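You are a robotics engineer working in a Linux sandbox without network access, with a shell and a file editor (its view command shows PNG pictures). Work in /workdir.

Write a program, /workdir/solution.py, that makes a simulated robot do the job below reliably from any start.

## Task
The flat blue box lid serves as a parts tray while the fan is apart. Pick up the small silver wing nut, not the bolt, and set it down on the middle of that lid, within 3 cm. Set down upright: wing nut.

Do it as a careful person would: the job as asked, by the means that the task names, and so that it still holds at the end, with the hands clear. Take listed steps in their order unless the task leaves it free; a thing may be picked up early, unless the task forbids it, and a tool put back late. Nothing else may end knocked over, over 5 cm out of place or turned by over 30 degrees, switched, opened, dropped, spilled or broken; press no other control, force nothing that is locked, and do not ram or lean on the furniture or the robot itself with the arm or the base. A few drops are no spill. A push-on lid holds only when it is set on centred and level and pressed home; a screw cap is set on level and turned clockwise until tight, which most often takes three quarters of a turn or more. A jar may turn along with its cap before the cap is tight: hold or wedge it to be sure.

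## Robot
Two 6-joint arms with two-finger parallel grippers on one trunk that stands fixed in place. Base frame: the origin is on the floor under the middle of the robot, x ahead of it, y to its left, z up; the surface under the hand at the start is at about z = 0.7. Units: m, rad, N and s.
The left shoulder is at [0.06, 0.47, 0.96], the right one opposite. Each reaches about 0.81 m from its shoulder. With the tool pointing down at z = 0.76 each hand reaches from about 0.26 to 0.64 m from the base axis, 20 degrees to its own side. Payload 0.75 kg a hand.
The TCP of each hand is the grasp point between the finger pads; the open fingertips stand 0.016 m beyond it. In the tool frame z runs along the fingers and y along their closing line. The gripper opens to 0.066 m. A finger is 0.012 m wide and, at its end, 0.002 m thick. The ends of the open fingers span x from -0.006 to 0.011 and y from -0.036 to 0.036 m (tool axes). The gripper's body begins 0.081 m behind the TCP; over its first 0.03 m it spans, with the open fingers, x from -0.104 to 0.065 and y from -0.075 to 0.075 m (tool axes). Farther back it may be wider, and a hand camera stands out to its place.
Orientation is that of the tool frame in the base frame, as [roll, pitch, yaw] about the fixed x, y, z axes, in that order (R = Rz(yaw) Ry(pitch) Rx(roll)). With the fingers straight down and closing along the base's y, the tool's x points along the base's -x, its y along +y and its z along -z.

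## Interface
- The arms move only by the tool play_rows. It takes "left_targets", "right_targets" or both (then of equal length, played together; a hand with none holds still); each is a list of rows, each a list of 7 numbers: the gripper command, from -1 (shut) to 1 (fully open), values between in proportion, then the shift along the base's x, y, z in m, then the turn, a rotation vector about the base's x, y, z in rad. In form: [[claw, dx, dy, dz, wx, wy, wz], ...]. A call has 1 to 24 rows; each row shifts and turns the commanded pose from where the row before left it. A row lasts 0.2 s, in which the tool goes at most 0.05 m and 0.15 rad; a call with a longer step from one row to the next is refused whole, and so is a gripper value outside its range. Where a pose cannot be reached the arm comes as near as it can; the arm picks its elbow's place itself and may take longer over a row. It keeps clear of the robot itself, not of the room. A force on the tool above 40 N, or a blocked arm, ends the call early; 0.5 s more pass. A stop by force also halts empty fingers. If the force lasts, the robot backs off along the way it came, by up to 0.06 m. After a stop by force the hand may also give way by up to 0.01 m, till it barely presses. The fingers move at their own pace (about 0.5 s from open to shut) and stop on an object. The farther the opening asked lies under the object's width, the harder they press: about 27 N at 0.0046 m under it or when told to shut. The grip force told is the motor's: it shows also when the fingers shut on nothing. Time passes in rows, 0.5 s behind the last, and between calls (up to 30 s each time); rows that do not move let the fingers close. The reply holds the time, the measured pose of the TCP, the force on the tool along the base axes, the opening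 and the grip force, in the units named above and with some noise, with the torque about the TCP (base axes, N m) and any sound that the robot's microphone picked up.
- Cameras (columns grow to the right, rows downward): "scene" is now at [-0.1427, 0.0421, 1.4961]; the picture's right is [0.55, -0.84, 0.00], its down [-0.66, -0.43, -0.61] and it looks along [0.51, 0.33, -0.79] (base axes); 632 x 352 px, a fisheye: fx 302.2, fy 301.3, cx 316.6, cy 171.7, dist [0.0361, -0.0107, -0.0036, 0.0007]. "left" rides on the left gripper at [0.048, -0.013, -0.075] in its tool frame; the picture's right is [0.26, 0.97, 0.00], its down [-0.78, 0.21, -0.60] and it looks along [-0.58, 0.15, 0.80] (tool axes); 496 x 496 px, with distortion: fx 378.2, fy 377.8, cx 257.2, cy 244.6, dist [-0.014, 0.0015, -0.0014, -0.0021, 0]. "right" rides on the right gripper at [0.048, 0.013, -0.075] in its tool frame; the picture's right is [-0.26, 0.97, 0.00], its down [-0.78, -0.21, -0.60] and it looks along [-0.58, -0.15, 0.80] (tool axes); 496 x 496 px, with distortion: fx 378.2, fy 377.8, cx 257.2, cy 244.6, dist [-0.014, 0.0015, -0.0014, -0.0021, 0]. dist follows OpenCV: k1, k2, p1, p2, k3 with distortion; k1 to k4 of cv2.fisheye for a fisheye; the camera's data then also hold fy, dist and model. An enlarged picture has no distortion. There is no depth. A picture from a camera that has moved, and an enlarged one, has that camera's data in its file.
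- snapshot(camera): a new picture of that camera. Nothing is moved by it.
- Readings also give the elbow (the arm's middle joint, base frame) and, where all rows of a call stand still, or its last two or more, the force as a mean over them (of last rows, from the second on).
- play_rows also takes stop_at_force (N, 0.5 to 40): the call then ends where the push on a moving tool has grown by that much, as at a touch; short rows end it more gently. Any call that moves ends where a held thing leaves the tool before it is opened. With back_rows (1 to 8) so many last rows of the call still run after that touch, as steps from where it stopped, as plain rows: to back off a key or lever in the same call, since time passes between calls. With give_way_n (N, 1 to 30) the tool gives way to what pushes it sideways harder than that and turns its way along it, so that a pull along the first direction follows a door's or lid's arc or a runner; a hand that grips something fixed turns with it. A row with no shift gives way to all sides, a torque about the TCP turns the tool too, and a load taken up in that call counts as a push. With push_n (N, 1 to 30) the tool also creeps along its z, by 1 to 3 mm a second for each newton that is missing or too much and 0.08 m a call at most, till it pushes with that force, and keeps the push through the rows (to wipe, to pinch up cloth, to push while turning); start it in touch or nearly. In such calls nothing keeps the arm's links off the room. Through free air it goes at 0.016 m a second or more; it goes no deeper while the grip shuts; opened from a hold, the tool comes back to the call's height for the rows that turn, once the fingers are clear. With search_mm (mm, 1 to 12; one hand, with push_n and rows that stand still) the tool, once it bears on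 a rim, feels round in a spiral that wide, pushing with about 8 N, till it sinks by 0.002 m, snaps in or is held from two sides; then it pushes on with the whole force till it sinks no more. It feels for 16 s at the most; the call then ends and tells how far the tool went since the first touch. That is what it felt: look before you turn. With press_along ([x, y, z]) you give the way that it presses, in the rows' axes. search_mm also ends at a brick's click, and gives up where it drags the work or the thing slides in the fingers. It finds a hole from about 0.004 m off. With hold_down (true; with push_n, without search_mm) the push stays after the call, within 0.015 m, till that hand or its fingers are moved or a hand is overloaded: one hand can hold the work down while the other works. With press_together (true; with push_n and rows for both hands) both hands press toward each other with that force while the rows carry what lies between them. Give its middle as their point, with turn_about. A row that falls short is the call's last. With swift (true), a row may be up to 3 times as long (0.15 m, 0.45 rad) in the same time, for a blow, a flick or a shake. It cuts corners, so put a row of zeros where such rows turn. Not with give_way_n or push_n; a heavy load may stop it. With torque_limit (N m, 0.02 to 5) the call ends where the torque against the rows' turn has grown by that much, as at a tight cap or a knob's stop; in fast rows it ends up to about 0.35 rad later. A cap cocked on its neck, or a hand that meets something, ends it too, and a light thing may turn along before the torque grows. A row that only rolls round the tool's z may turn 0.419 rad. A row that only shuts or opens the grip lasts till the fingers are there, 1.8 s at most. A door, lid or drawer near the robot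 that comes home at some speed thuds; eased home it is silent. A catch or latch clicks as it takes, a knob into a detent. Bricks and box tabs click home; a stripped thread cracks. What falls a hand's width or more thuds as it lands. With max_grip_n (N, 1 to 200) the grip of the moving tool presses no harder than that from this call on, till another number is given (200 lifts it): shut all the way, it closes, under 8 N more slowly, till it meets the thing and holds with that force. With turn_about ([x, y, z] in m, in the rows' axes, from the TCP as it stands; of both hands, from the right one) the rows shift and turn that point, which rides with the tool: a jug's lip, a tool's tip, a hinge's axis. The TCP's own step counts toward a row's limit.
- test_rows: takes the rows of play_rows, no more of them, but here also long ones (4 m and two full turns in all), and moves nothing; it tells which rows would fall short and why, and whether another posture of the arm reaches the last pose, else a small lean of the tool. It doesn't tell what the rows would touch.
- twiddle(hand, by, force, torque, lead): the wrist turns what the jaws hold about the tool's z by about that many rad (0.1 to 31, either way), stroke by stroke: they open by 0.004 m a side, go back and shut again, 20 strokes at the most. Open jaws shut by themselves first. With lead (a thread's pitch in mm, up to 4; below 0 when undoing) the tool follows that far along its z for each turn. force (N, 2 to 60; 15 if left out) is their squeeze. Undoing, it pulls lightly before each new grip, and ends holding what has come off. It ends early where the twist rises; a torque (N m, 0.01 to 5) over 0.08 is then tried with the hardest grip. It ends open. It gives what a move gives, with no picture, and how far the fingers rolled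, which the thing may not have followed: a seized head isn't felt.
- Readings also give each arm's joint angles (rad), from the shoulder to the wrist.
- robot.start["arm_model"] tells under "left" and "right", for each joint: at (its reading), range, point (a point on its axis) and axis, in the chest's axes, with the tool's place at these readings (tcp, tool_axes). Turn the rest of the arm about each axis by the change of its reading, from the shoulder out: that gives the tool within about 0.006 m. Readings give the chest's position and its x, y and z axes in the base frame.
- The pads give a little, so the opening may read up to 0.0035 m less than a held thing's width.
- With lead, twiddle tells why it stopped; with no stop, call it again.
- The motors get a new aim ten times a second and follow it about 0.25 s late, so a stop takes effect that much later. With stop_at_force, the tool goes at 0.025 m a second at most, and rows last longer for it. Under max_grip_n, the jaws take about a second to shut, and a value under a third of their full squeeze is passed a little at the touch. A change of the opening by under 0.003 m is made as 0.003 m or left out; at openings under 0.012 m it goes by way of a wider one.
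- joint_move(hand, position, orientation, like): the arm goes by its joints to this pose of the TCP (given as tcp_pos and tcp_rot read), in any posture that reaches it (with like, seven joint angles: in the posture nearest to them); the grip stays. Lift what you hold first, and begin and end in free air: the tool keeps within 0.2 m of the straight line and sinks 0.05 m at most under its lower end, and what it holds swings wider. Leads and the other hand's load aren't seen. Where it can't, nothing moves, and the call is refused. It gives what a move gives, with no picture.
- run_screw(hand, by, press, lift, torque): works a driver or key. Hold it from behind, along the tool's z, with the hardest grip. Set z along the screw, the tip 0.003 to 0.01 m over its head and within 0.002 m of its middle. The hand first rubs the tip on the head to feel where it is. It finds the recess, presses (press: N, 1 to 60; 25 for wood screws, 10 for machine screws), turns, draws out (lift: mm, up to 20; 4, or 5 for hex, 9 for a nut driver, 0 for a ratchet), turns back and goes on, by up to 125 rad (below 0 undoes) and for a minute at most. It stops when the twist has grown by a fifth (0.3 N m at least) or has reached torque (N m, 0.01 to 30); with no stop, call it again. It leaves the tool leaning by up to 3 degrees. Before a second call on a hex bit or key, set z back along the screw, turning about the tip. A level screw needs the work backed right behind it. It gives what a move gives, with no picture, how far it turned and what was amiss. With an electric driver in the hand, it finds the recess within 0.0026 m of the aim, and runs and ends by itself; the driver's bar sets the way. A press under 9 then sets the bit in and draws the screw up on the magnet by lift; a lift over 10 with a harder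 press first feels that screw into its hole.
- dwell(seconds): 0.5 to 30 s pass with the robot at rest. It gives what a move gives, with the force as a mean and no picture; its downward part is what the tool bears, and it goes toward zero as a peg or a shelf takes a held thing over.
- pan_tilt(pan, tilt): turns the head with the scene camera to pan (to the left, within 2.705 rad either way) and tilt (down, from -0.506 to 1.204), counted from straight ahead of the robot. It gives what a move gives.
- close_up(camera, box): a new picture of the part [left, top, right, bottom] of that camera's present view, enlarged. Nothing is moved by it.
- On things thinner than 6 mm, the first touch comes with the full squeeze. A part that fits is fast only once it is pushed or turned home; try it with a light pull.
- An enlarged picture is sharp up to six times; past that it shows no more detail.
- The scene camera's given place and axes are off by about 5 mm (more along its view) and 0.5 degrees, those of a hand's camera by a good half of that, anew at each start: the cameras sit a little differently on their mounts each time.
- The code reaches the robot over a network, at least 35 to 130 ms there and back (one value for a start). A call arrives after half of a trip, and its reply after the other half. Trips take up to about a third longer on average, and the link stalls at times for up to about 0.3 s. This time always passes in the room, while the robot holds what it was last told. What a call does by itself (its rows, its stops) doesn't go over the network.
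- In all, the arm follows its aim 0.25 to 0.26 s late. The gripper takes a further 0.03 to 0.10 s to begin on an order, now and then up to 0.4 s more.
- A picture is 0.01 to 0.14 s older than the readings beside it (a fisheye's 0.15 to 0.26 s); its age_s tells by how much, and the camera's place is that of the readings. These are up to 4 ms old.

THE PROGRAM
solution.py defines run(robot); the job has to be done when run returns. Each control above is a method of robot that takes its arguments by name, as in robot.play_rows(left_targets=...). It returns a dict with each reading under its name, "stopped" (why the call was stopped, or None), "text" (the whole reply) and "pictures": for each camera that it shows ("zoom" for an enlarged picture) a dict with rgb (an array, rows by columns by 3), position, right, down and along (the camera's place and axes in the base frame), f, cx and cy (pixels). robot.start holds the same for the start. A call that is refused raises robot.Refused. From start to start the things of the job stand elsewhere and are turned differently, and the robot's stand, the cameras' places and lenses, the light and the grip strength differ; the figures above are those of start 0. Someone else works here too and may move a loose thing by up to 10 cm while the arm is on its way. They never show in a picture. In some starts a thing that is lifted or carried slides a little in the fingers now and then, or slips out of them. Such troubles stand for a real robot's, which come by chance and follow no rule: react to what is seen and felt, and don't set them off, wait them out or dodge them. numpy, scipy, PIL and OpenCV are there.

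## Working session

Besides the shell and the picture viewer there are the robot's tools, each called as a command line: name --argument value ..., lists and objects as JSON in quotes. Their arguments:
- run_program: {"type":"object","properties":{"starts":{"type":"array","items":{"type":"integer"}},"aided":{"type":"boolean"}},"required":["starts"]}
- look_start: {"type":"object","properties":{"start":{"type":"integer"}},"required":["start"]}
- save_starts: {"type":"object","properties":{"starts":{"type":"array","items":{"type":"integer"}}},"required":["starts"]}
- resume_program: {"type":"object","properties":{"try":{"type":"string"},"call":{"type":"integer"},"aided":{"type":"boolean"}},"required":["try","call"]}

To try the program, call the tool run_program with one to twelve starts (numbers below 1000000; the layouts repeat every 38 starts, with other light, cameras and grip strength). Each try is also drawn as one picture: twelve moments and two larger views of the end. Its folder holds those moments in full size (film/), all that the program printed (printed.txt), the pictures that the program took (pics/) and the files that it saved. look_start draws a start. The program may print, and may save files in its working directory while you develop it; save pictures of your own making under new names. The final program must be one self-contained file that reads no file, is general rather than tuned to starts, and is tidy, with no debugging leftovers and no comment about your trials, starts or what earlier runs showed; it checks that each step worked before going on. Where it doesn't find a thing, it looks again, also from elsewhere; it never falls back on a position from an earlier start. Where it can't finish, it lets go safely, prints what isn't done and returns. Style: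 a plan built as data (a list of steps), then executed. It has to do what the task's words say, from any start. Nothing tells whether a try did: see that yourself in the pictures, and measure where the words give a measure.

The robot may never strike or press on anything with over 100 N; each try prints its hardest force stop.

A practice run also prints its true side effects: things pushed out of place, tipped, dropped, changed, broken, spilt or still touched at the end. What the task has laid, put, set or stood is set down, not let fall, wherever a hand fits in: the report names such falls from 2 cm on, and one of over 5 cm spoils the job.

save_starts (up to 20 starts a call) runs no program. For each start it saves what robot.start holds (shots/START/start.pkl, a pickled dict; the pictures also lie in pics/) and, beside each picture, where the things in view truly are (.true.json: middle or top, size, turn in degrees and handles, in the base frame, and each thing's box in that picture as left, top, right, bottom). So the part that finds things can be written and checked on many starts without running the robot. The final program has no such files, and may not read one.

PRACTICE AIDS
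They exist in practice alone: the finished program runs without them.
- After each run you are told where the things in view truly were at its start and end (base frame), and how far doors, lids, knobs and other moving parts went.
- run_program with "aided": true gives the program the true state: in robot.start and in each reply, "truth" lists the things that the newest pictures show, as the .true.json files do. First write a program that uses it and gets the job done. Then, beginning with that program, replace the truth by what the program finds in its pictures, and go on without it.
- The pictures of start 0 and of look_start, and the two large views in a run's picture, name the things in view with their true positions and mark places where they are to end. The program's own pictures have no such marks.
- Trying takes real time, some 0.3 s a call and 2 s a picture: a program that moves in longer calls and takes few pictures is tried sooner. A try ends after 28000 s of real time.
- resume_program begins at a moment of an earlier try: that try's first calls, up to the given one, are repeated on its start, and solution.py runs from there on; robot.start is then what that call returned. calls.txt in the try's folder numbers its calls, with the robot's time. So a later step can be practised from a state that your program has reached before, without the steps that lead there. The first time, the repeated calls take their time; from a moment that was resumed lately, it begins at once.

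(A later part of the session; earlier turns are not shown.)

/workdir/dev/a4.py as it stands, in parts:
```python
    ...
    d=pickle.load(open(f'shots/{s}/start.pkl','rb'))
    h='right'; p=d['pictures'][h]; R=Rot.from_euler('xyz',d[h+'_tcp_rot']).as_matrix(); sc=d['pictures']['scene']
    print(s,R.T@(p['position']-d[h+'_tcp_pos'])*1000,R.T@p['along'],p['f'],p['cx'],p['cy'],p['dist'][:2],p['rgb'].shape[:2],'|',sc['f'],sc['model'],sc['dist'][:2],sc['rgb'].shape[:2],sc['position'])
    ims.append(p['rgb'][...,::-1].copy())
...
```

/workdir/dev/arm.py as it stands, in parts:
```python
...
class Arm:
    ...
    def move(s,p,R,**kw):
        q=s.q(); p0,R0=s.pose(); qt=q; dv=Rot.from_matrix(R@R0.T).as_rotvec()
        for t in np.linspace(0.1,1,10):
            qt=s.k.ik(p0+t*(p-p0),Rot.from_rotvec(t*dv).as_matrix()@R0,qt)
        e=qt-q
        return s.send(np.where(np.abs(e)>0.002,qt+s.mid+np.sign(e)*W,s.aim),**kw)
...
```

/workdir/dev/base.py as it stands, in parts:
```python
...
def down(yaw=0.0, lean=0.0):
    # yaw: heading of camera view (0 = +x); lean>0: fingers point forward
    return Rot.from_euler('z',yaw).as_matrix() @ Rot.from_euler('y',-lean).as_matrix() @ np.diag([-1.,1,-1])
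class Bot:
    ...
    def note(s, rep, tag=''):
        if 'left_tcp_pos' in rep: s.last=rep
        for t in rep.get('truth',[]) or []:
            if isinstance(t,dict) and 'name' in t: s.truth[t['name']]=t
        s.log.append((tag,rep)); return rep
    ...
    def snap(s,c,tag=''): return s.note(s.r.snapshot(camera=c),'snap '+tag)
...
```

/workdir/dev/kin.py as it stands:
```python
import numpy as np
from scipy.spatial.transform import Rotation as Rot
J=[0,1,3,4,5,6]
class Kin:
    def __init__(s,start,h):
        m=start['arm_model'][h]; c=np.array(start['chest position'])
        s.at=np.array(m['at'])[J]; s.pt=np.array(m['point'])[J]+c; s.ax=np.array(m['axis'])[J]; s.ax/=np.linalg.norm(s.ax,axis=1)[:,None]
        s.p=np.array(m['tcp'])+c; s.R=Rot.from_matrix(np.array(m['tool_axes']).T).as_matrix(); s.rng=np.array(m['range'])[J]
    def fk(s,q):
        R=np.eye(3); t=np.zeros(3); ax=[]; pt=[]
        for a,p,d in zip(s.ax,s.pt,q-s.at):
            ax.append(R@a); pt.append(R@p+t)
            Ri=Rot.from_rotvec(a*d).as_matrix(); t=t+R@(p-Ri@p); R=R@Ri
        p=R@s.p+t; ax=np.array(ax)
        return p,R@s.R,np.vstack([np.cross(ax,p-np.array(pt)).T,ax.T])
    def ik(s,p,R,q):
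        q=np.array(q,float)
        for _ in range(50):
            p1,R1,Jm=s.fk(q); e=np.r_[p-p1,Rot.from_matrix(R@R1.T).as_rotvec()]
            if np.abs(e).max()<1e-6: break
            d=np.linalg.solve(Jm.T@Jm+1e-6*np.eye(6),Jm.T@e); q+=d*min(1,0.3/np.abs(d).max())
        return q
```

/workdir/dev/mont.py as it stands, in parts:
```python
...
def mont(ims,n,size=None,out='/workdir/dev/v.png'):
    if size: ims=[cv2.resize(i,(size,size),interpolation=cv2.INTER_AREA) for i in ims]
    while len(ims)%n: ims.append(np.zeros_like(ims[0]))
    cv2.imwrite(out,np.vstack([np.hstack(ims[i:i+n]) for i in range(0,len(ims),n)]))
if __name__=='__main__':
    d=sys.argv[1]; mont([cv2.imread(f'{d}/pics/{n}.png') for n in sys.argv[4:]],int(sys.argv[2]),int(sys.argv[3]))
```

View /workdir/dev/v.png

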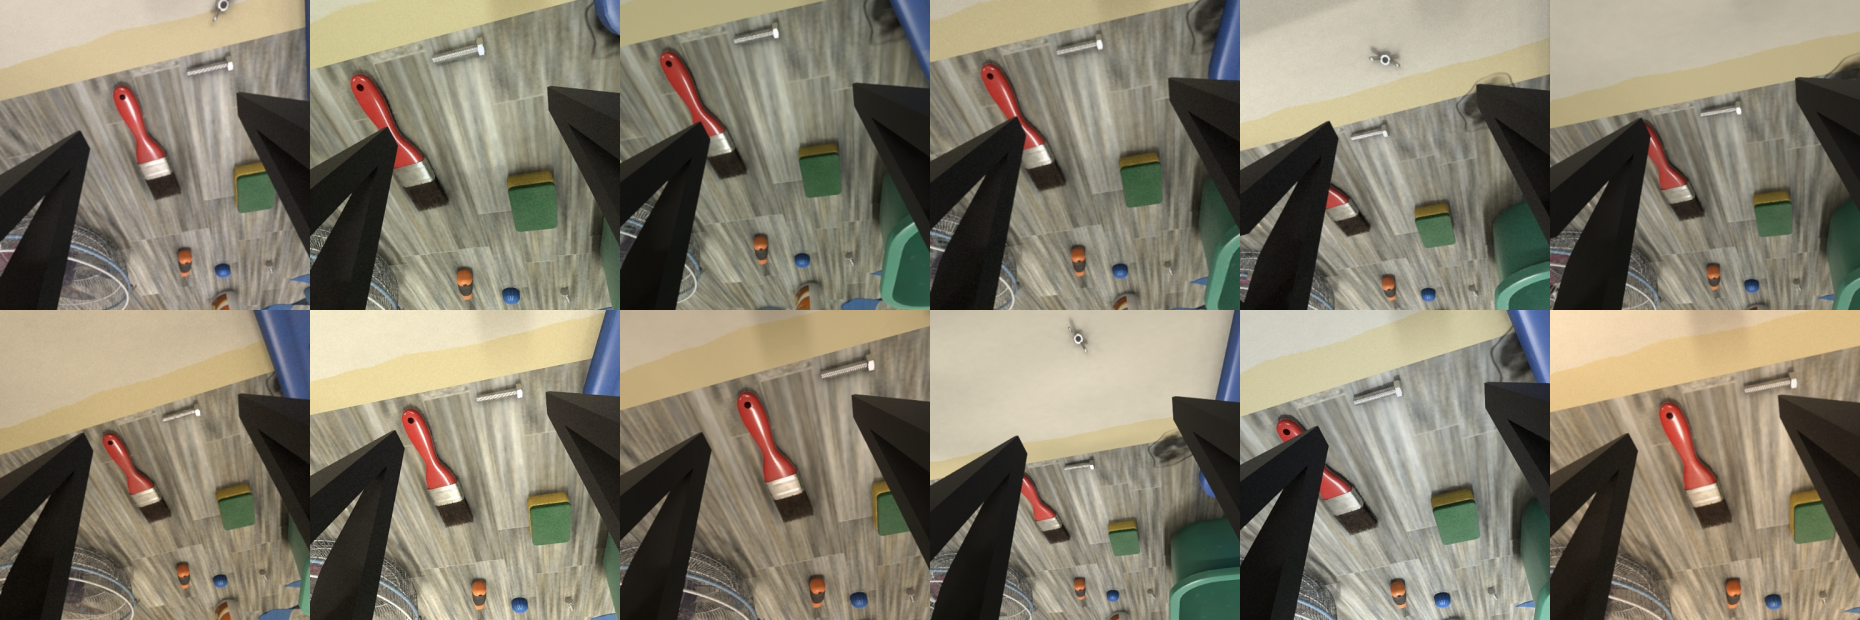

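```bash
cd /workdir; cat > dev/vis.py <<'E'
import cv2
import numpy as np
from scipy.spatial import ConvexHull
from scipy.spatial.transform import Rotation

MM = 0.001
UP = np.array([0.0, 0.0, 1.0])


def unit(v):
    return v / np.maximum(np.linalg.norm(v, axis=-1, keepdims=True), 1e-12)


def rotation(vector):
    return Rotation.from_rotvec(vector).as_matrix()


def rotation_vector(matrix):
    return Rotation.from_matrix(matrix).as_rotvec()


class View:
    """An undistorted picture with its camera."""

    def __init__(self, picture):
        self.rgb = np.asarray(picture["rgb"], np.float32)
        self.eye = np.array(picture["position"], float)
        self.axes = Rotation.from_matrix([picture[k] for k in ("right", "down", "along")]).as_matrix()
        self.f = picture["f"]
        self.centre = np.array([picture["cx"], picture["cy"]])
        self.size = np.array(self.rgb.shape[1::-1])
        self.shade = np.log(cv2.GaussianBlur(self.rgb, (0, 0), 0.8) + 20)

    def project(self, points):
        local = (points - self.eye) @ self.axes.T
        return self.centre + self.f * local[..., :2] / np.maximum(local[..., 2:], 0.01)

    def on_plane(self, pixel, z):
        ray = np.append((pixel - self.centre) / self.f, 1.0) @ self.axes
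        return self.eye + ray * (z - self.eye[2]) / min(ray[2], -0.05)

    def scale(self, point):
        """Pixels to a metre at that point."""
        return self.f / max((point - self.eye) @ self.axes[2], 0.01)

    def shows(self, pixels, margin=0):
        return np.all((pixels >= margin) & (pixels <= self.size - 1 - margin), axis=-1)


def sample(image, pixels):
    return cv2.remap(image, pixels.astype(np.float32), None, cv2.INTER_LINEAR, borderMode=cv2.BORDER_REPLICATE)


class Shape:
    """Convex parts, and closed creases on them, whose visible edges can be drawn for any view."""

    def __init__(self, parts, creases=(), spacing=MM):
        self.parts, self.creases, self.spacing = parts, list(creases), spacing
        self.faces = [np.unique(ConvexHull(part).equations.round(7), axis=0) for part in parts]

    def edges(self, view, place, turn):
        """Points on the visible edges (base frame) and their normals in the picture."""
        loops = [part[cv2.convexHull(view.project(part @ turn.T + place).astype(np.float32), returnPoints=False)[:, 0]]
                 for part in self.parts]
        starts, sides = [], []
        for loop in loops + self.creases:
            side = np.roll(loop, -1, axis=0) - loop
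            along = np.append(0, np.cumsum(np.linalg.norm(side, axis=1)))
            marks = np.arange(0, along[-1], self.spacing)
            index = np.searchsorted(along, marks, "right") - 1
            sides.append(unit(side[index]))
            starts.append(loop[index] + sides[-1] * (marks - along[index])[:, None])
        points, sides = np.vstack(starts), np.vstack(sides)
        sight = unit((view.eye - place) @ turn - points)
        seen = np.ones(len(points), bool)
        for faces in self.faces:
            gap = points @ faces[:, :3].T + faces[:, 3] + 0.15 * MM
            rate = sight @ faces[:, :3].T + 1e-9
            enter = np.where(rate < 0, -gap / rate, 0).max(axis=1)
            leave = np.where(rate > 0, -gap / rate, np.inf).min(axis=1)
            seen &= leave < enter
        points, sides = points[seen] @ turn.T + place, sides[seen] @ turn.T
        tangents = unit(view.project(points + 0.1 * MM * sides) - view.project(points))
        return points, tangents[:, ::-1] * [1, -1]


def ring(radius, z, count=32):
    angles = np.arange(count) * 2 * np.pi / count
    return np.column_stack([radius * np.cos(angles), radius * np.sin(angles), np.full(count, z)])


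def nut_shape(P):
    rb, rt, h, rh, th = P[:5]
    hub = np.vstack([ring(rb, 0), ring(rt, h - 0.5), ring(rt - 0.5, h)]) * MM
    prof = np.reshape(P[5:], (-1, 2))
    wings = [np.array([[side * x, y, z] for x, z in prof for y in (-th, th)]) * MM for side in (1, -1)]
    creases = [ring(r, z) * MM for r, z in ((rh, h), (rt - 0.1, h - 0.1), (rh, 0), (rb, 0))]
    return Shape([hub] + wings, creases)


def edge_offsets(image, pixels, normals, reach, contrast, signed=False):
    """For each point the way along its normal to the likeliest edge, and that edge's clearness (0 to 1)."""
    steps = np.arange(-np.ceil(reach) - 1, np.ceil(reach) + 1.1, 0.5)
    spots = pixels[:, None] + steps[None, :, None] * normals[:, None]
    tangents = normals[:, None, ::-1] * [1, -1]
    lines = [np.atleast_3d(sample(image, spots + k * tangents)) for k in (-1.5, 0, 1.5)]
    mean = sum(lines) / 3
    across = mean[:, 2:] - mean[:, :-2]
    along = (lines[2] - lines[0])[:, 1:-1] / 3
    steps = steps[1:-1]
    strength = np.maximum(across.mean(axis=2), 0) if signed else np.sqrt((across ** 2).mean(axis=2))
    askew = np.sqrt((along ** 2).mean(axis=2))
    peak = (strength >= np.roll(strength, 1, axis=1)) & (strength > np.roll(strength, -1, axis=1))
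    peak[:, [0, -1]] = False
    clear = peak * np.maximum(strength - 1.5 * askew, 0) / (strength + contrast)
    best = np.argmax(clear * np.exp(-(steps / reach) ** 2), axis=1).clip(1, len(steps) - 2)
    rows = np.arange(len(pixels))
    left, middle, right = (strength[rows, best + k] for k in (-1, 0, 1))
    shift = 0.25 * (right - left) / np.maximum(2 * middle - left - right, 1e-9)
    return steps[best] + shift.clip(-0.5, 0.5), clear[rows, best]


def fit(view, shape, place, turn, doubt, reaches, image=None, contrast=0.012, signed=False, pivot=np.zeros(3)):
    """Move a shape till its edges lie on the picture's. doubt: how far off its place (m) and turn (rad) may be."""
    image = view.shade if image is None else image
    change, score = np.zeros(6), 0.0
    for reach in reaches:
        points, normals = shape.edges(view, place, turn)
        pixels = view.project(points)
        width = max(reach * view.scale(place), 1.5)
        offsets, clear = edge_offsets(image, pixels, normals, width, contrast, signed)
        clear *= view.shows(pixels, 2)
        score = float(np.mean(clear * np.exp(-(offsets / width) ** 2)))
        middle = place + turn @ pivot
        motions = [np.tile(axis, (len(points), 1)) for axis in np.eye(3)]
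        motions += [np.cross(axis, points - middle) for axis in np.eye(3)]
        slopes = np.column_stack([((view.project(points + 1e-5 * m) - pixels) * normals).sum(axis=1) / 1e-5
                                  for m in motions])
        prior, step = np.diag(1 / np.square(doubt)), np.zeros(6)
        for _ in range(4):
            weight = clear / (1 + ((offsets - slopes @ step) / (0.4 * width)) ** 2) / width ** 2
            step = np.linalg.solve(slopes.T @ (slopes * weight[:, None]) + prior,
                                   slopes.T @ (weight * offsets) - prior @ change)
        change += step
        turn = rotation(step[3:]) @ turn
        place = middle + step[:3] - turn @ pivot
    return place, turn, score


def coarse_search(view, shape, turns, floor, keep=4):
    """The best matches of a resting shape anywhere in the picture, as (score, place, turn)."""
    found = []
    count = np.ceil(view.size / (0.24 * view.f)).astype(int)
    cell = view.size / count
    for index in np.ndindex(*count):
        middle = (np.array(index) + 0.5) * cell
        z = floor(view.on_plane(middle, 0.71))
        if z is None:
            continue
        spot = view.on_plane(middle, z + 8 * MM)
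        zoom = 2.2 / MM / view.scale(spot)
        if zoom > 2.5:
            continue
        span, rim = np.ceil(cell * zoom).astype(int), 60
        grid = np.stack(np.meshgrid(*(np.arange(n + 2 * rim) - rim - n / 2 for n in span)), axis=-1)
        patch = sample(cv2.GaussianBlur(view.shade, (0, 0), 0.5 / zoom), middle + grid / zoom)
        gx, gy = (cv2.Sobel(patch, cv2.CV_32F, *order, scale=1 / 8) for order in ((1, 0), (0, 1)))
        xx, xy, yy = ((a * b).mean(axis=2) for a, b in ((gx, gx), (gx, gy), (gy, gy)))
        strength = np.sqrt(xx + yy) + 1e-9
        maps = []
        for angle in np.arange(12) * np.pi / 12:
            c, s = np.cos(angle), np.sin(angle)
            share = (c * c * xx + 2 * c * s * xy + s * s * yy) / strength ** 2
            response = cv2.dilate((share ** 4 * strength / (strength + 0.03)).astype(np.float32), np.ones((2, 2)))
            maps.append(response - 0.8 * cv2.blur(response, (15, 15)))
        for turn, height in turns:
            place = np.append(spot[:2], z + height)
            points, normals = shape.edges(view, place, turn)
            shifts = (np.round((view.project(points) - middle) * zoom).astype(int) + rim).clip(0, 2 * rim)
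            bins = np.round(np.arctan2(normals[:, 1], normals[:, 0]) * 12 / np.pi).astype(int) % 12
            total = np.zeros(span[::-1], np.float32)
            for (u, v), k in zip(shifts, bins):
                total += maps[k][v:v + span[1], u:u + span[0]]
            _, best, _, corner = cv2.minMaxLoc(total)
            there = view.on_plane(middle + (np.array(corner) - span / 2 - 0.5) / zoom, spot[2])
            found.append((best / np.sqrt(len(points) * 150), place + there - spot, turn))
    found.sort(key=lambda match: -match[0])
    kept = []
    for match in found:
        if len(kept) < keep and not any(np.linalg.norm(match[1] - other[1]) < 4 * MM and
                                        abs(match[2][:, 0] @ other[2][:, 0]) > 0.96 and
                                        match[2][:, 2] @ other[2][:, 2] > 0.9 for other in kept):
            kept.append(match)
    return kept
E
cat > dev/dv.py <<'E'
import sys; sys.path.insert(0,'/workdir/dev')
from vis import *; from mont import mont
import json,glob,pickle,time
np.set_printoptions(precision=2,suppress=True,linewidth=200)
def load(f):
    p=json.load(open(f[:-3]+'json')); p['rgb']=cv2.imread(f)[...,::-1]; return View(p)
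def draw(v,shape,place,turn,half=26,size=300,txt=''):
    pts,n=shape.edges(v,place,turn); uv=v.project(pts); c=v.project(pts.mean(0)); r=half*MM*v.scale(place); k=size/(2*r)
    M=np.array([[k,0,size/2-k*c[0]],[0,k,size/2-k*c[1]]]); im=cv2.warpAffine(v.rgb[...,::-1].astype(np.uint8),M,(size,size),flags=cv2.INTER_CUBIC)
    for p in uv@M[:,:2].T+M[:,2]: cv2.circle(im,tuple(np.round(p*16).astype(int).tolist()),12,(0,255,0),-1,cv2.LINE_AA,4)
    cv2.putText(im,txt,(3,14),0,0.45,(0,0,255),1); return im
E
cat > dev/a5.py <<'E'
from dv import *
P0=np.array([7.7,6.1,10.2,3.7,1.1, 6.0,2.8, 16.3,11, 18.8,15.5, 18.7,17.3, 17.5,18.7, 15.8,19, 14.2,18, 5,9.8])
sh=nut_shape(P0); turns=[(rotation(UP*a),0) for a in np.arange(36)*np.pi/36]
ims=[];res=[]
for s in (0,13,15,22):
    for f in sorted(glob.glob(f'../runs/009_start{s}/pics/*zoom.png')):
        v=load(f); t=time.time(); c=coarse_search(v,sh,turns,lambda p:0.7); t1=time.time()
        r=[fit(v,sh,m[1],m[2],[.01,.01,.01,.08,.08,.2],np.array([1.5,1.2,1,.8,.6,.5,.4,.4])*MM,pivot=UP*0.01) for m in c]
        k=int(np.argmax([x[2] for x in r])); p,R,sc=r[k]
        print(s,np.array([m[0] for m in c]),np.array([x[2] for x in r]),p*1000,'tilt %.1f'%np.degrees(np.arccos(R[2,2])),'t %.1f %.1f'%(t1-t,time.time()-t1))
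        ims.append(draw(v,sh,p,R,size=260,txt='%.2f'%sc)); res.append((f,p,R))
mont(ims,7); pickle.dump(res,open('fit0.pkl','wb'))
E
cd dev; python3 a5.py
```

```text
0 [0.37 0.29 0.27 0.27] [0.46 0.34 0.35 0.34] [ 386.11 -215.67  696.01] tilt 1.7 t 0.3 0.0
0 [0.36 0.29 0.29 0.27] [0.53 0.41 0.41 0.35] [ 386.02 -209.23  696.18] tilt 4.9 t 0.2 0.1
0 [0.37 0.3  0.27 0.26] [0.52 0.37 0.37 0.35] [ 384.63 -208.04  700.99] tilt 1.1 t 0.2 0.1
0 [0.42 0.28 0.28 0.27] [0.49 0.36 0.35 0.35] [ 384.45 -206.3   701.87] tilt 2.1 t 0.4 0.1
0 [0.39 0.31 0.3  0.29] [0.5  0.4  0.39 0.35] [ 387.2  -203.66  698.1 ] tilt 3.0 t 0.5 0.1
0 [0.43 0.31 0.3  0.3 ] [0.5  0.4  0.37 0.36] [ 390.41 -202.45  695.29] tilt 0.8 t 0.5 0.1
0 [0.21 0.21 0.2  0.19] [0.34 0.41 0.41 0.19] [ 385.91 -206.27  699.4 ] tilt 1.1 t 0.3 0.1
13 [0.38 0.31 0.3  0.29] [0.48 0.36 0.31 0.31] [ 472.36 -119.78  702.43] tilt 3.3 t 0.3 0.1
13 [0.33 0.24 0.24 0.21] [0.42 0.36 0.35 0.33] [ 470.39 -105.57  689.98] tilt 3.9 t 0.3 0.1
13 [0.37 0.25 0.25 0.25] [0.53 0.36 0.34 0.35] [464.25 -99.99 698.95] tilt 0.6 t 0.3 0.1
13 [0.39 0.27 0.25 0.25] [0.52 0.34 0.34 0.32] [462.58 -98.82 696.71] tilt 1.2 t 0.5 0.1
13 [0.33 0.23 0.22 0.22] [0.45 0.32 0.22 0.31] [462.68 -96.27 695.78] tilt 2.2 t 0.6 0.1
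13 [0.36 0.26 0.25 0.24] [0.49 0.36 0.34 0.34] [461.54 -88.99 692.62] tilt 2.3 t 0.6 0.1
13 [0.27 0.23 0.23 0.22] [0.47 0.37 0.42 0.33] [463.38 -84.29 691.73] tilt 2.8 t 0.3 0.1
15 [0.34 0.3  0.27 0.26] [0.46 0.39 0.35 0.34] [ 335.04 -167.48  697.54] tilt 4.6 t 0.3 0.1
15 [0.38 0.29 0.28 0.26] [0.5  0.38 0.35 0.32] [ 328.95 -165.16  697.02] tilt 3.1 t 0.3 0.1
15 [0.31 0.23 0.23 0.22] [0.53 0.38 0.34 0.33] [ 320.92 -164.13  698.66] tilt 2.7 t 0.3 0.1
15 [0.36 0.28 0.24 0.23] [0.55 0.42 0.38 0.35] [ 319.52 -164.26  699.36] tilt 5.3 t 0.5 0.1
15 [0.36 0.29 0.26 0.25] [0.5  0.39 0.37 0.35] [ 326.1  -156.82  694.65] tilt 0.9 t 0.5 0.1
15 [0.43 0.29 0.28 0.28] [0.5  0.33 0.37 0.31] [ 322.08 -150.81  698.17] tilt 2.8 t 0.5 0.1
15 [0.23 0.22 0.21 0.19] [0.46 0.47 0.34 0.33] [ 321.79 -146.38  698.52] tilt 3.2 t 0.3 0.1
22 [0.47 0.33 0.29 0.29] [0.54 0.39 0.36 0.36] [ 444.2  -150.83  688.76] tilt 1.2 t 0.3 0.1
22 [0.42 0.32 0.3  0.28] [0.58 0.44 0.38 0.43] [ 441.86 -150.05  692.1 ] tilt 1.9 t 0.3 0.1
22 [0.24 0.17 0.17 0.16] [0.46 0.35 0.32 0.32] [ 438.37 -151.49  699.81] tilt 0.9 t 0.2 0.1
22 [0.42 0.26 0.25 0.25] [0.5  0.38 0.36 0.35] [ 437.73 -152.11  698.46] tilt 1.6 t 0.5 0.1
22 [0.44 0.36 0.33 0.32] [0.52 0.39 0.39 0.35] [ 439.29 -150.31  698.58] tilt 1.9 t 0.5 0.1
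22 [0.53 0.37 0.36 0.36] [0.58 0.39 0.41 0.39] [ 443.48 -151.21  693.93] tilt 4.0 t 0.5 0.1
22 [0.23 0.21 0.21 0.21] [0.51 0.2  0.27 0.52] [ 440.98 -151.32  696.36] tilt 7.6 t 0.3 0.1
```

View /workdir/dev/v.png

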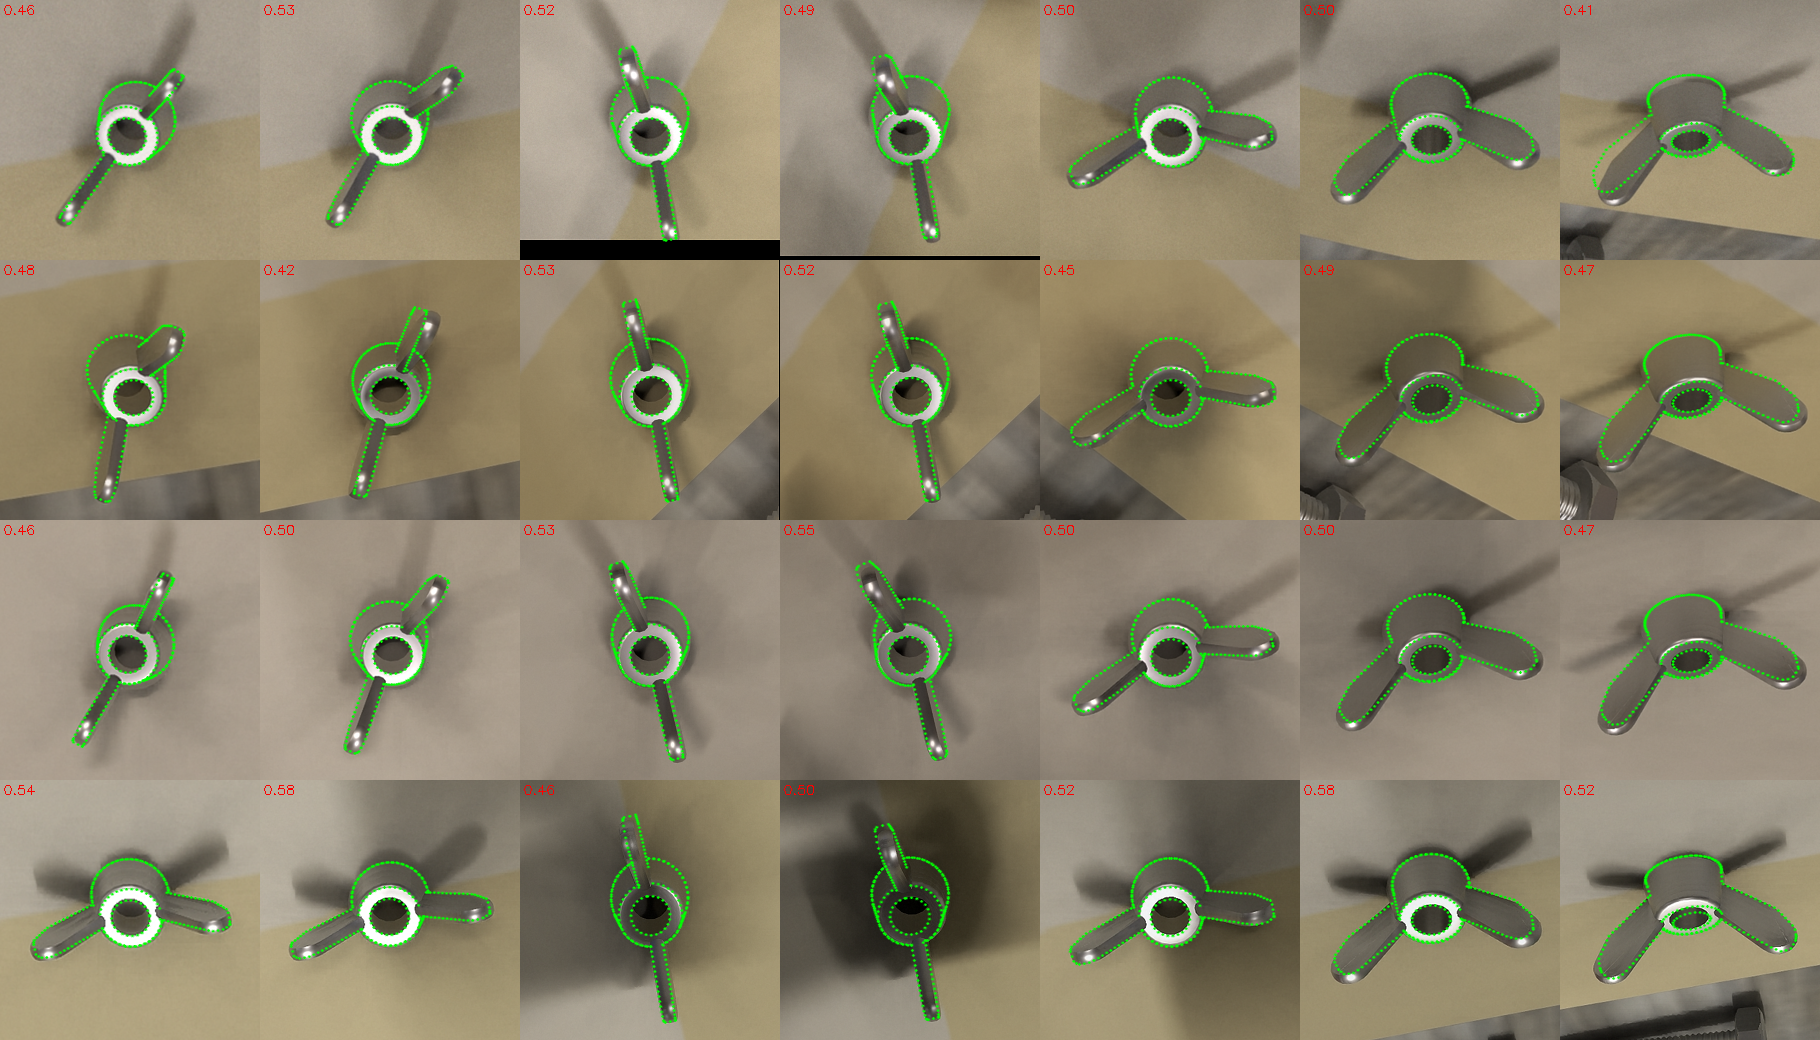

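```bash
cd /workdir/dev; cat > a6.py <<'E'
from dv import *
from scipy.spatial import cKDTree
def shape(P,sp=MM):
    rb,rt,h,rh,th,z1,x2,z2,cx,cz,r,z3,rc=P
    hub=np.vstack([ring(rb,0),ring(rt,h-0.5),ring(rt-0.5,h)])*MM
    prof=np.vstack([[[5,z1],[x2,z2],[5,z3]],ring(r,0,16)[:,:2]+[cx,cz]])
    wings=[np.array([[s*x,y,z] for x,z in prof for y in (-th,th)])*MM for s in (1,-1)]
    return Shape([hub]+wings,[ring(rh,h)*MM,ring(rc,h-0.1)*MM,ring(rh,0)*MM],sp)
if __name__=='__main__':
  P=np.array([7.7,6.1,10.2,3.7,1.0,2.0,16.3,11,16,16.5,3.2,10.2,5.9])
  res=pickle.load(open('fit0.pkl','rb')); V=[load(f) for f,_,_ in res]; poses=[(p,R) for _,p,R in res]
  for it in range(14):
    sh=shape(P); H=np.zeros((len(P),)*2); g=np.zeros(len(P)); sc=[]
    dense=[shape(P+0.05*np.eye(len(P))[k],0.25*MM) for k in range(len(P))]; d0=shape(P,0.25*MM)
    reach=max(0.4,1.3-0.12*it)
    for i,v in enumerate(V):
        p,R,s=fit(v,sh,*poses[i],[.02,.02,.02,.1,.1,.2],np.array([1.2,1,.8,.6,.5,.4,.4])*MM,pivot=UP*0.01); poses[i]=(p,R); sc.append(s)
        pts,n=sh.edges(v,p,R); uv=v.project(pts); k=v.scale(p)*MM; off,cl=edge_offsets(v.shade,uv,n,reach*k,0.012); cl*=v.shows(uv,2)
        def dist(s):
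            q,m=s.edges(v,p,R); q=v.project(q); dd,j=cKDTree(q).query(uv); return ((q[j]-uv)*m[j]).sum(1)*np.sign((m[j]*n).sum(1))*(dd<0.3*k)
        b=dist(d0); Js=np.column_stack([np.clip((dist(s)-b)/0.05/k,-1.5,1.5) for s in dense])
        mot=[np.tile(a,(len(pts),1)) for a in np.eye(3)]+[np.cross(a,pts-p) for a in np.eye(3)]
        Jp=np.column_stack([((v.project(pts+1e-5*m)-uv)*n).sum(1)/1e-5/k for m in mot])
        w=cl/(1+(off/k/(0.5*reach))**2); A=Jp.T@(Jp*w[:,None])+np.diag([0,0,0,10,10,0]); B=Js.T@(Jp*w[:,None])
        H+=Js.T@(Js*w[:,None])-B@np.linalg.solve(A,B.T); g+=Js.T@(w*off/k)-B@np.linalg.solve(A,Jp.T@(w*off/k))
    H[3,3]+=1e5
    P=P+np.linalg.solve(H+3*np.eye(len(P)),g); print(it,np.mean(sc).round(3),P)
  print(np.array([p[2]*1000 for p,R in poses]).reshape(4,7)); print(np.array([np.linalg.norm(p-v.eye)*1000 for (p,R),v in zip(poses,V)]).reshape(4,7))
  print(np.array([np.degrees(np.arccos(R[2,2])) for p,R in poses]).reshape(4,7))
  mont([draw(v,sh,*po,size=260,txt='%.2f'%s) for v,po,s in list(zip(V,poses,sc))[::2]],7)
  pickle.dump((P,[(r[0],*po) for r,po in zip(res,poses)]),open('fit1.pkl','wb'))
E
python3 a6.py
```

```text
0 0.541 [ 7.84  6.13  9.96  3.7   1.08  1.69 16.21 11.02 15.98 16.61  3.22  9.92  5.97]
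1 0.559 [ 7.91  6.14  9.73  3.7   1.11  1.48 16.13 11.01 15.9  16.71  3.29  9.6   5.99]
2 0.583 [ 7.97  6.13  9.53  3.7   1.12  1.3  16.08 10.97 15.82 16.87  3.35  9.31  5.98]
3 0.601 [ 8.    6.13  9.38  3.7   1.15  1.18 16.04 10.94 15.81 16.89  3.32  9.11  5.97]
4 0.607 [ 8.02  6.11  9.26  3.7   1.17  1.07 16.   10.86 15.81 16.84  3.3   8.98  5.96]
5 0.608 [ 8.04  6.11  9.15  3.7   1.18  0.96 15.99 10.79 15.81 16.75  3.29  8.86  5.95]
6 0.611 [ 8.05  6.1   9.04  3.7   1.19  0.87 15.99 10.7  15.81 16.65  3.28  8.75  5.94]
7 0.616 [ 8.06  6.1   8.97  3.7   1.2   0.8  15.98 10.64 15.8  16.58  3.28  8.67  5.93]
8 0.616 [ 8.06  6.09  8.93  3.7   1.21  0.76 15.96 10.6  15.79 16.53  3.28  8.61  5.92]
9 0.616 [ 8.06  6.08  8.88  3.7   1.21  0.73 15.94 10.56 15.77 16.48  3.27  8.57  5.91]
10 0.616 [ 8.06  6.07  8.86  3.7   1.22  0.73 15.92 10.53 15.76 16.45  3.26  8.54  5.9 ]
11 0.62 [ 8.07  6.07  8.83  3.7   1.23  0.72 15.9  10.5  15.75 16.42  3.25  8.5   5.9 ]
12 0.62 [ 8.07  6.06  8.81  3.7   1.24  0.71 15.87 10.49 15.74 16.39  3.24  8.47  5.89]
13 0.62 [ 8.07  6.05  8.77  3.7   1.25  0.7  15.86 10.46 15.73 16.34  3.23  8.43  5.89]
[[700.11 699.9  701.77 701.99 701.05 699.61 698.48]
 [691.32 691.79 694.54 694.83 693.97 696.69 697.01]
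 [700.48 696.08 699.43 698.77 697.75 702.41 703.11]
 [693.97 695.35 701.3  699.9  696.62 698.33 697.89]]
[[360.89 226.39 158.1  131.16 142.8  136.02 160.49]
 [391.62 230.51 166.45 135.04 153.75 144.06 170.89]
 [343.71 232.38 160.66 128.99 150.33 140.01 165.55]
 [375.83 226.43 156.09 130.74 149.66 136.79 162.42]]
[[1.51 1.85 1.65 1.66 1.4  0.93 0.44]
 [5.76 5.31 2.79 3.48 4.28 3.43 2.84]
 [5.54 2.18 2.65 2.61 2.73 3.94 3.86]
 [1.21 0.62 2.53 2.02 0.56 1.65 1.51]]
```

View /workdir/dev/v.png

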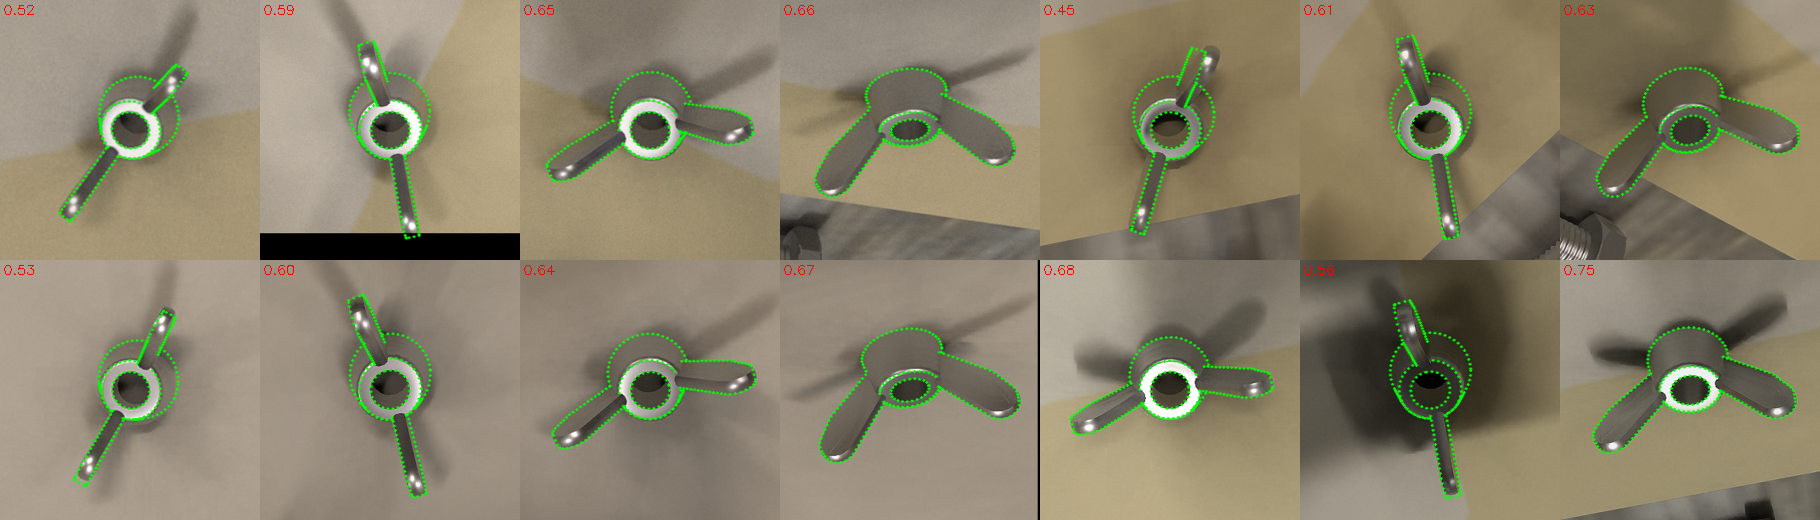

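```bash
cd /workdir/dev; cat > a7.py <<'E'
from dv import *
from scipy.spatial import cKDTree
def shape(P,sp=1.5*MM,w=66):
    xa,xb,t,ua,ub,ut,uc,zt,yi,xo=P
    L=36
    parts=[np.array([[x,s*(w/2+y),z] for x,y,z in [(xa,0,zt),(xb,0,zt),(xa,t,zt),(xo,t,zt),(ua,yi,zt-L),(ub,yi,zt-L),(uc,ut,zt-L),(ua*0.5,ut,zt-L)]])*MM for s in (1,-1)]
    return Shape(parts,[],sp)
def undist(p):
    K=np.array([[p['f'],0,p['cx']],[0,p['fy'],p['cy']],[0,0,1]]); K2=K.copy(); K2[1,1]=p['f']
    q=dict(p); m1,m2=cv2.initUndistortRectifyMap(K,np.array(p['dist']),None,K2,(496,496),cv2.CV_32FC1); q['rgb']=cv2.remap(p['rgb'],m1,m2,cv2.INTER_CUBIC,borderMode=cv2.BORDER_REPLICATE); return View(q)
def data():
  V=[];T=[]
  for s in range(40):
    d=pickle.load(open(f'../shots/{s}/start.pkl','rb'))
    for h in ('right','left'):
        V.append(undist(d['pictures'][h])); T.append((np.array(d[h+'_tcp_pos']),Rotation.from_euler('xyz',d[h+'_tcp_rot']).as_matrix()))
  return V,T
if __name__=='__main__':
  V,T=data()
  P=np.array([-5,5,1.5,-16,16,14,16,16,0,5.])
  poses=list(T)
  for it in range(12):
    sh=shape(P); H=np.zeros((len(P),)*2); g=np.zeros(len(P)); sc=[]; offs=[]
    dense=[shape(P+0.05*np.eye(len(P))[k],0.25*MM) for k in range(len(P))]; d0=shape(P,0.25*MM)
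    reach=max(0.6,4-0.5*it)
    for i,v in enumerate(V):
        p,R,s=fit(v,sh,*T[i],[.003,.003,.003,.003,.003,.003],np.array([8,6,4,3,2,1,.6])*MM,contrast=0.15,signed=True); poses[i]=(p,R); sc.append(s)
        o=R.T@(p-T[i][0])*1000; offs.append(o)
        if i%3: continue
        pts,n=sh.edges(v,p,R); uv=v.project(pts); k=v.scale(p)*MM; off,cl=edge_offsets(v.shade,uv,n,reach*k,0.15,True); cl*=v.shows(uv,2)*(((pts-p)@R)[:,2]>-0.017)
        def dist(s):
            q,m=s.edges(v,p,R); q=v.project(q); dd,j=cKDTree(q).query(uv); return ((q[j]-uv)*m[j]).sum(1)*np.sign((m[j]*n).sum(1))*(dd<0.5*k)
        b=dist(d0); Js=np.column_stack([np.clip((dist(s)-b)/0.05/k,-2.5,2.5) for s in dense])
        Jp=np.column_stack([((v.project(pts+1e-5*m)-uv)*n).sum(1)/1e-2/k for m in R.T])
        w=cl/(1+(off/k/(0.5*reach))**2); A=Jp.T@(Jp*w[:,None])+0.02*np.eye(3); B=Js.T@(Jp*w[:,None])
        H+=Js.T@(Js*w[:,None])-B@np.linalg.solve(A,B.T); g+=Js.T@(w*off/k)-B@np.linalg.solve(A,Jp.T@(w*off/k))
    H[7,7]+=1e5
    P=P+np.linalg.solve(H+0.5*np.eye(len(P)),g); offs=np.array(offs); m=np.median(offs,0)
    if it>2: P[[0,1,3,4,6,9]]+=m[0]
    print(it,np.mean(sc).round(3),P,m,offs.std(0))
  print(np.sort(sc)[:8]); print(np.median(offs[::2],0),np.median(offs[1::2],0))
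  mont([draw(V[i],sh,*poses[i],half=55,size=450,txt='%.2f'%sc[i]) for i in [8,9,*np.argsort(sc)[:2]]],4)
E
python3 a7.py
```

```text
0 0.131 [ -4.08   5.77   3.01 -15.78  16.    15.52  13.85  16.     2.65   5.39] [ 2.95 -0.03 -1.1 ] [2.   1.56 1.35]
1 0.38 [ -3.92   6.17   2.92 -16.23  16.    16.31  13.48  16.     3.18   5.52] [ 2.73 -0.2  -1.06] [2.65 1.68 2.99]
2 0.389 [ -4.     6.18   2.74 -16.46  16.08  16.74  13.24  16.     3.26   5.48] [ 2.53 -0.19 -0.52] [2.69 1.69 3.1 ]
3 0.387 [ -1.45   8.71   2.76 -13.97  18.59  17.05  15.7   16.     3.29   8.03] [ 2.62 -0.19 -0.52] [2.68 1.69 3.1 ]
4 0.385 [ -1.46   8.71   2.74 -13.98  18.58  17.22  15.64  16.     3.29   8.02] [ 0.07 -0.25 -0.75] [2.66 1.69 3.09]
5 0.381 [ -1.5    8.68   2.67 -14.05  18.53  17.29  15.58  16.     3.3    8.01] [ 0.08 -0.25 -0.76] [2.66 1.69 3.09]
6 0.381 [ -1.46   8.71   2.64 -14.03  18.56  17.44  15.57  16.     3.31   8.06] [ 0.12 -0.25 -0.77] [2.66 1.69 3.09]
7 0.381 [ -1.46   8.72   2.62 -14.05  18.55  17.57  15.53  16.     3.32   8.07] [ 0.08 -0.25 -0.76] [2.66 1.69 3.09]
8 0.38 [ -1.45   8.72   2.58 -14.06  18.56  17.66  15.51  16.     3.33   8.08] [ 0.08 -0.25 -0.76] [2.66 1.69 3.09]
9 0.38 [ -1.42   8.75   2.54 -14.03  18.59  17.77  15.51  16.     3.34   8.13] [ 0.08 -0.25 -0.77] [2.66 1.69 3.09]
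10 0.38 [ -1.38   8.76   2.43 -14.01  18.62  17.91  15.51  16.     3.34   8.2 ] [ 0.04 -0.25 -0.77] [2.67 1.69 3.09]
11 0.381 [ -1.27   8.85   2.6  -13.94  18.71  18.02  15.58  16.     3.36   8.26] [ 0.01 -0.25 -0.78] [2.67 1.69 3.09]
[0.19 0.27 0.28 0.32 0.33 0.33 0.33 0.34]
[-0.58 -0.18 -0.54] [ 0.44 -0.32 -1.28]
```

View /workdir/dev/v.png

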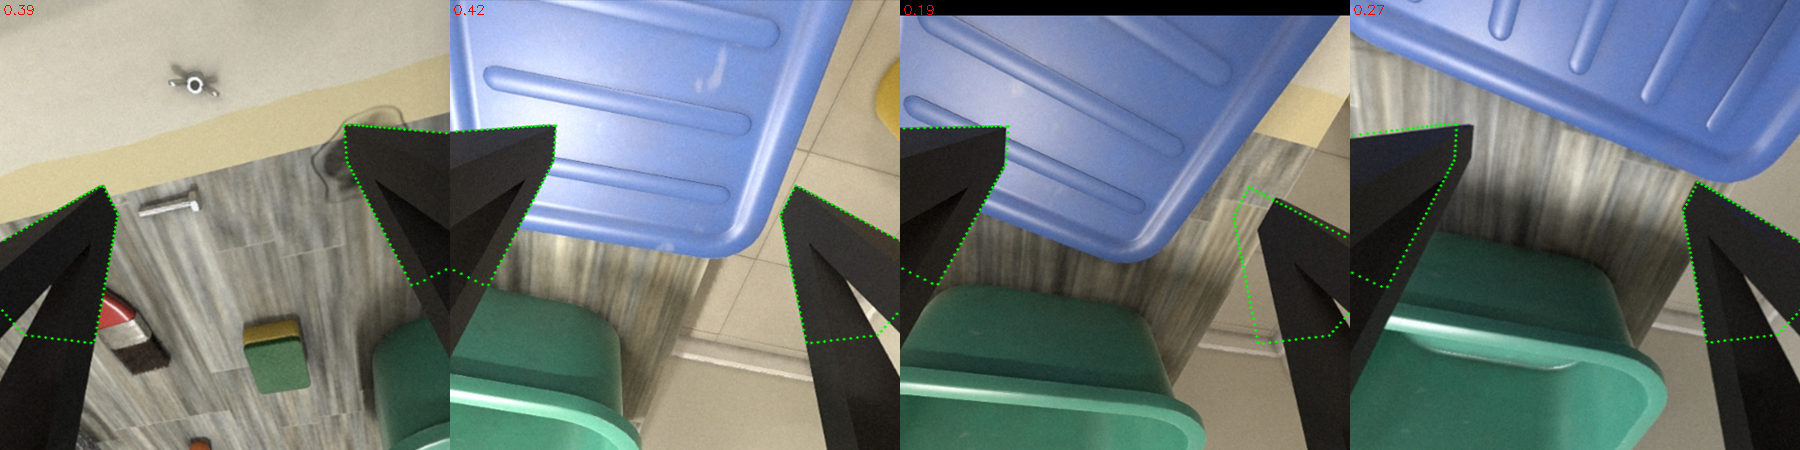

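```bash
cd /workdir; cat > dev/e6.py <<'E'
import json
def run(robot):
    b=Bot(robot); a=Arm(b,'right'); l=Arm(b,'left'); h='right'
    l.move(np.array([0.36,0.42,0.98]),down(0)); a.move(np.array([0.36,-0.38,0.98]),down(0))
    b.note(robot.pan_tilt(pan=0,tilt=0.95)); rep=b.snap('scene'); pic=rep['pictures']['scene']
    def px(P):
        d=np.array(P)-pic['position']; x,y,z=d@pic['right'],d@pic['down'],d@pic['along']; r=np.hypot(x,y); t=np.arctan2(r,z)
        return pic['cx']+pic['f']*t*x/r,pic['cy']+pic['f']*t*y/r
    u,v=px([0.42,0.07,0.71]); b.zoom('scene',[u-160,v-130,u+160,v+130])
    u,v=px([0.37,-0.12,0.71]); b.zoom('scene',[u-53,v-53,u+53,v+53])
    t0=dict(b.truth)
    a.move(np.array([0.32,-0.08,0.90]),down(0,-0.45))
    b.zoom(h,[0,0,260,260]); b.zoom(h,[236,0,496,260]); b.zoom(h,[0,0,496,496])
    json.dump([t0,b.truth],open('truth.json','w'))
E
cat dev/base.py dev/kin.py dev/arm.py dev/e6.py > solution.py
```

```text
(no output)
```

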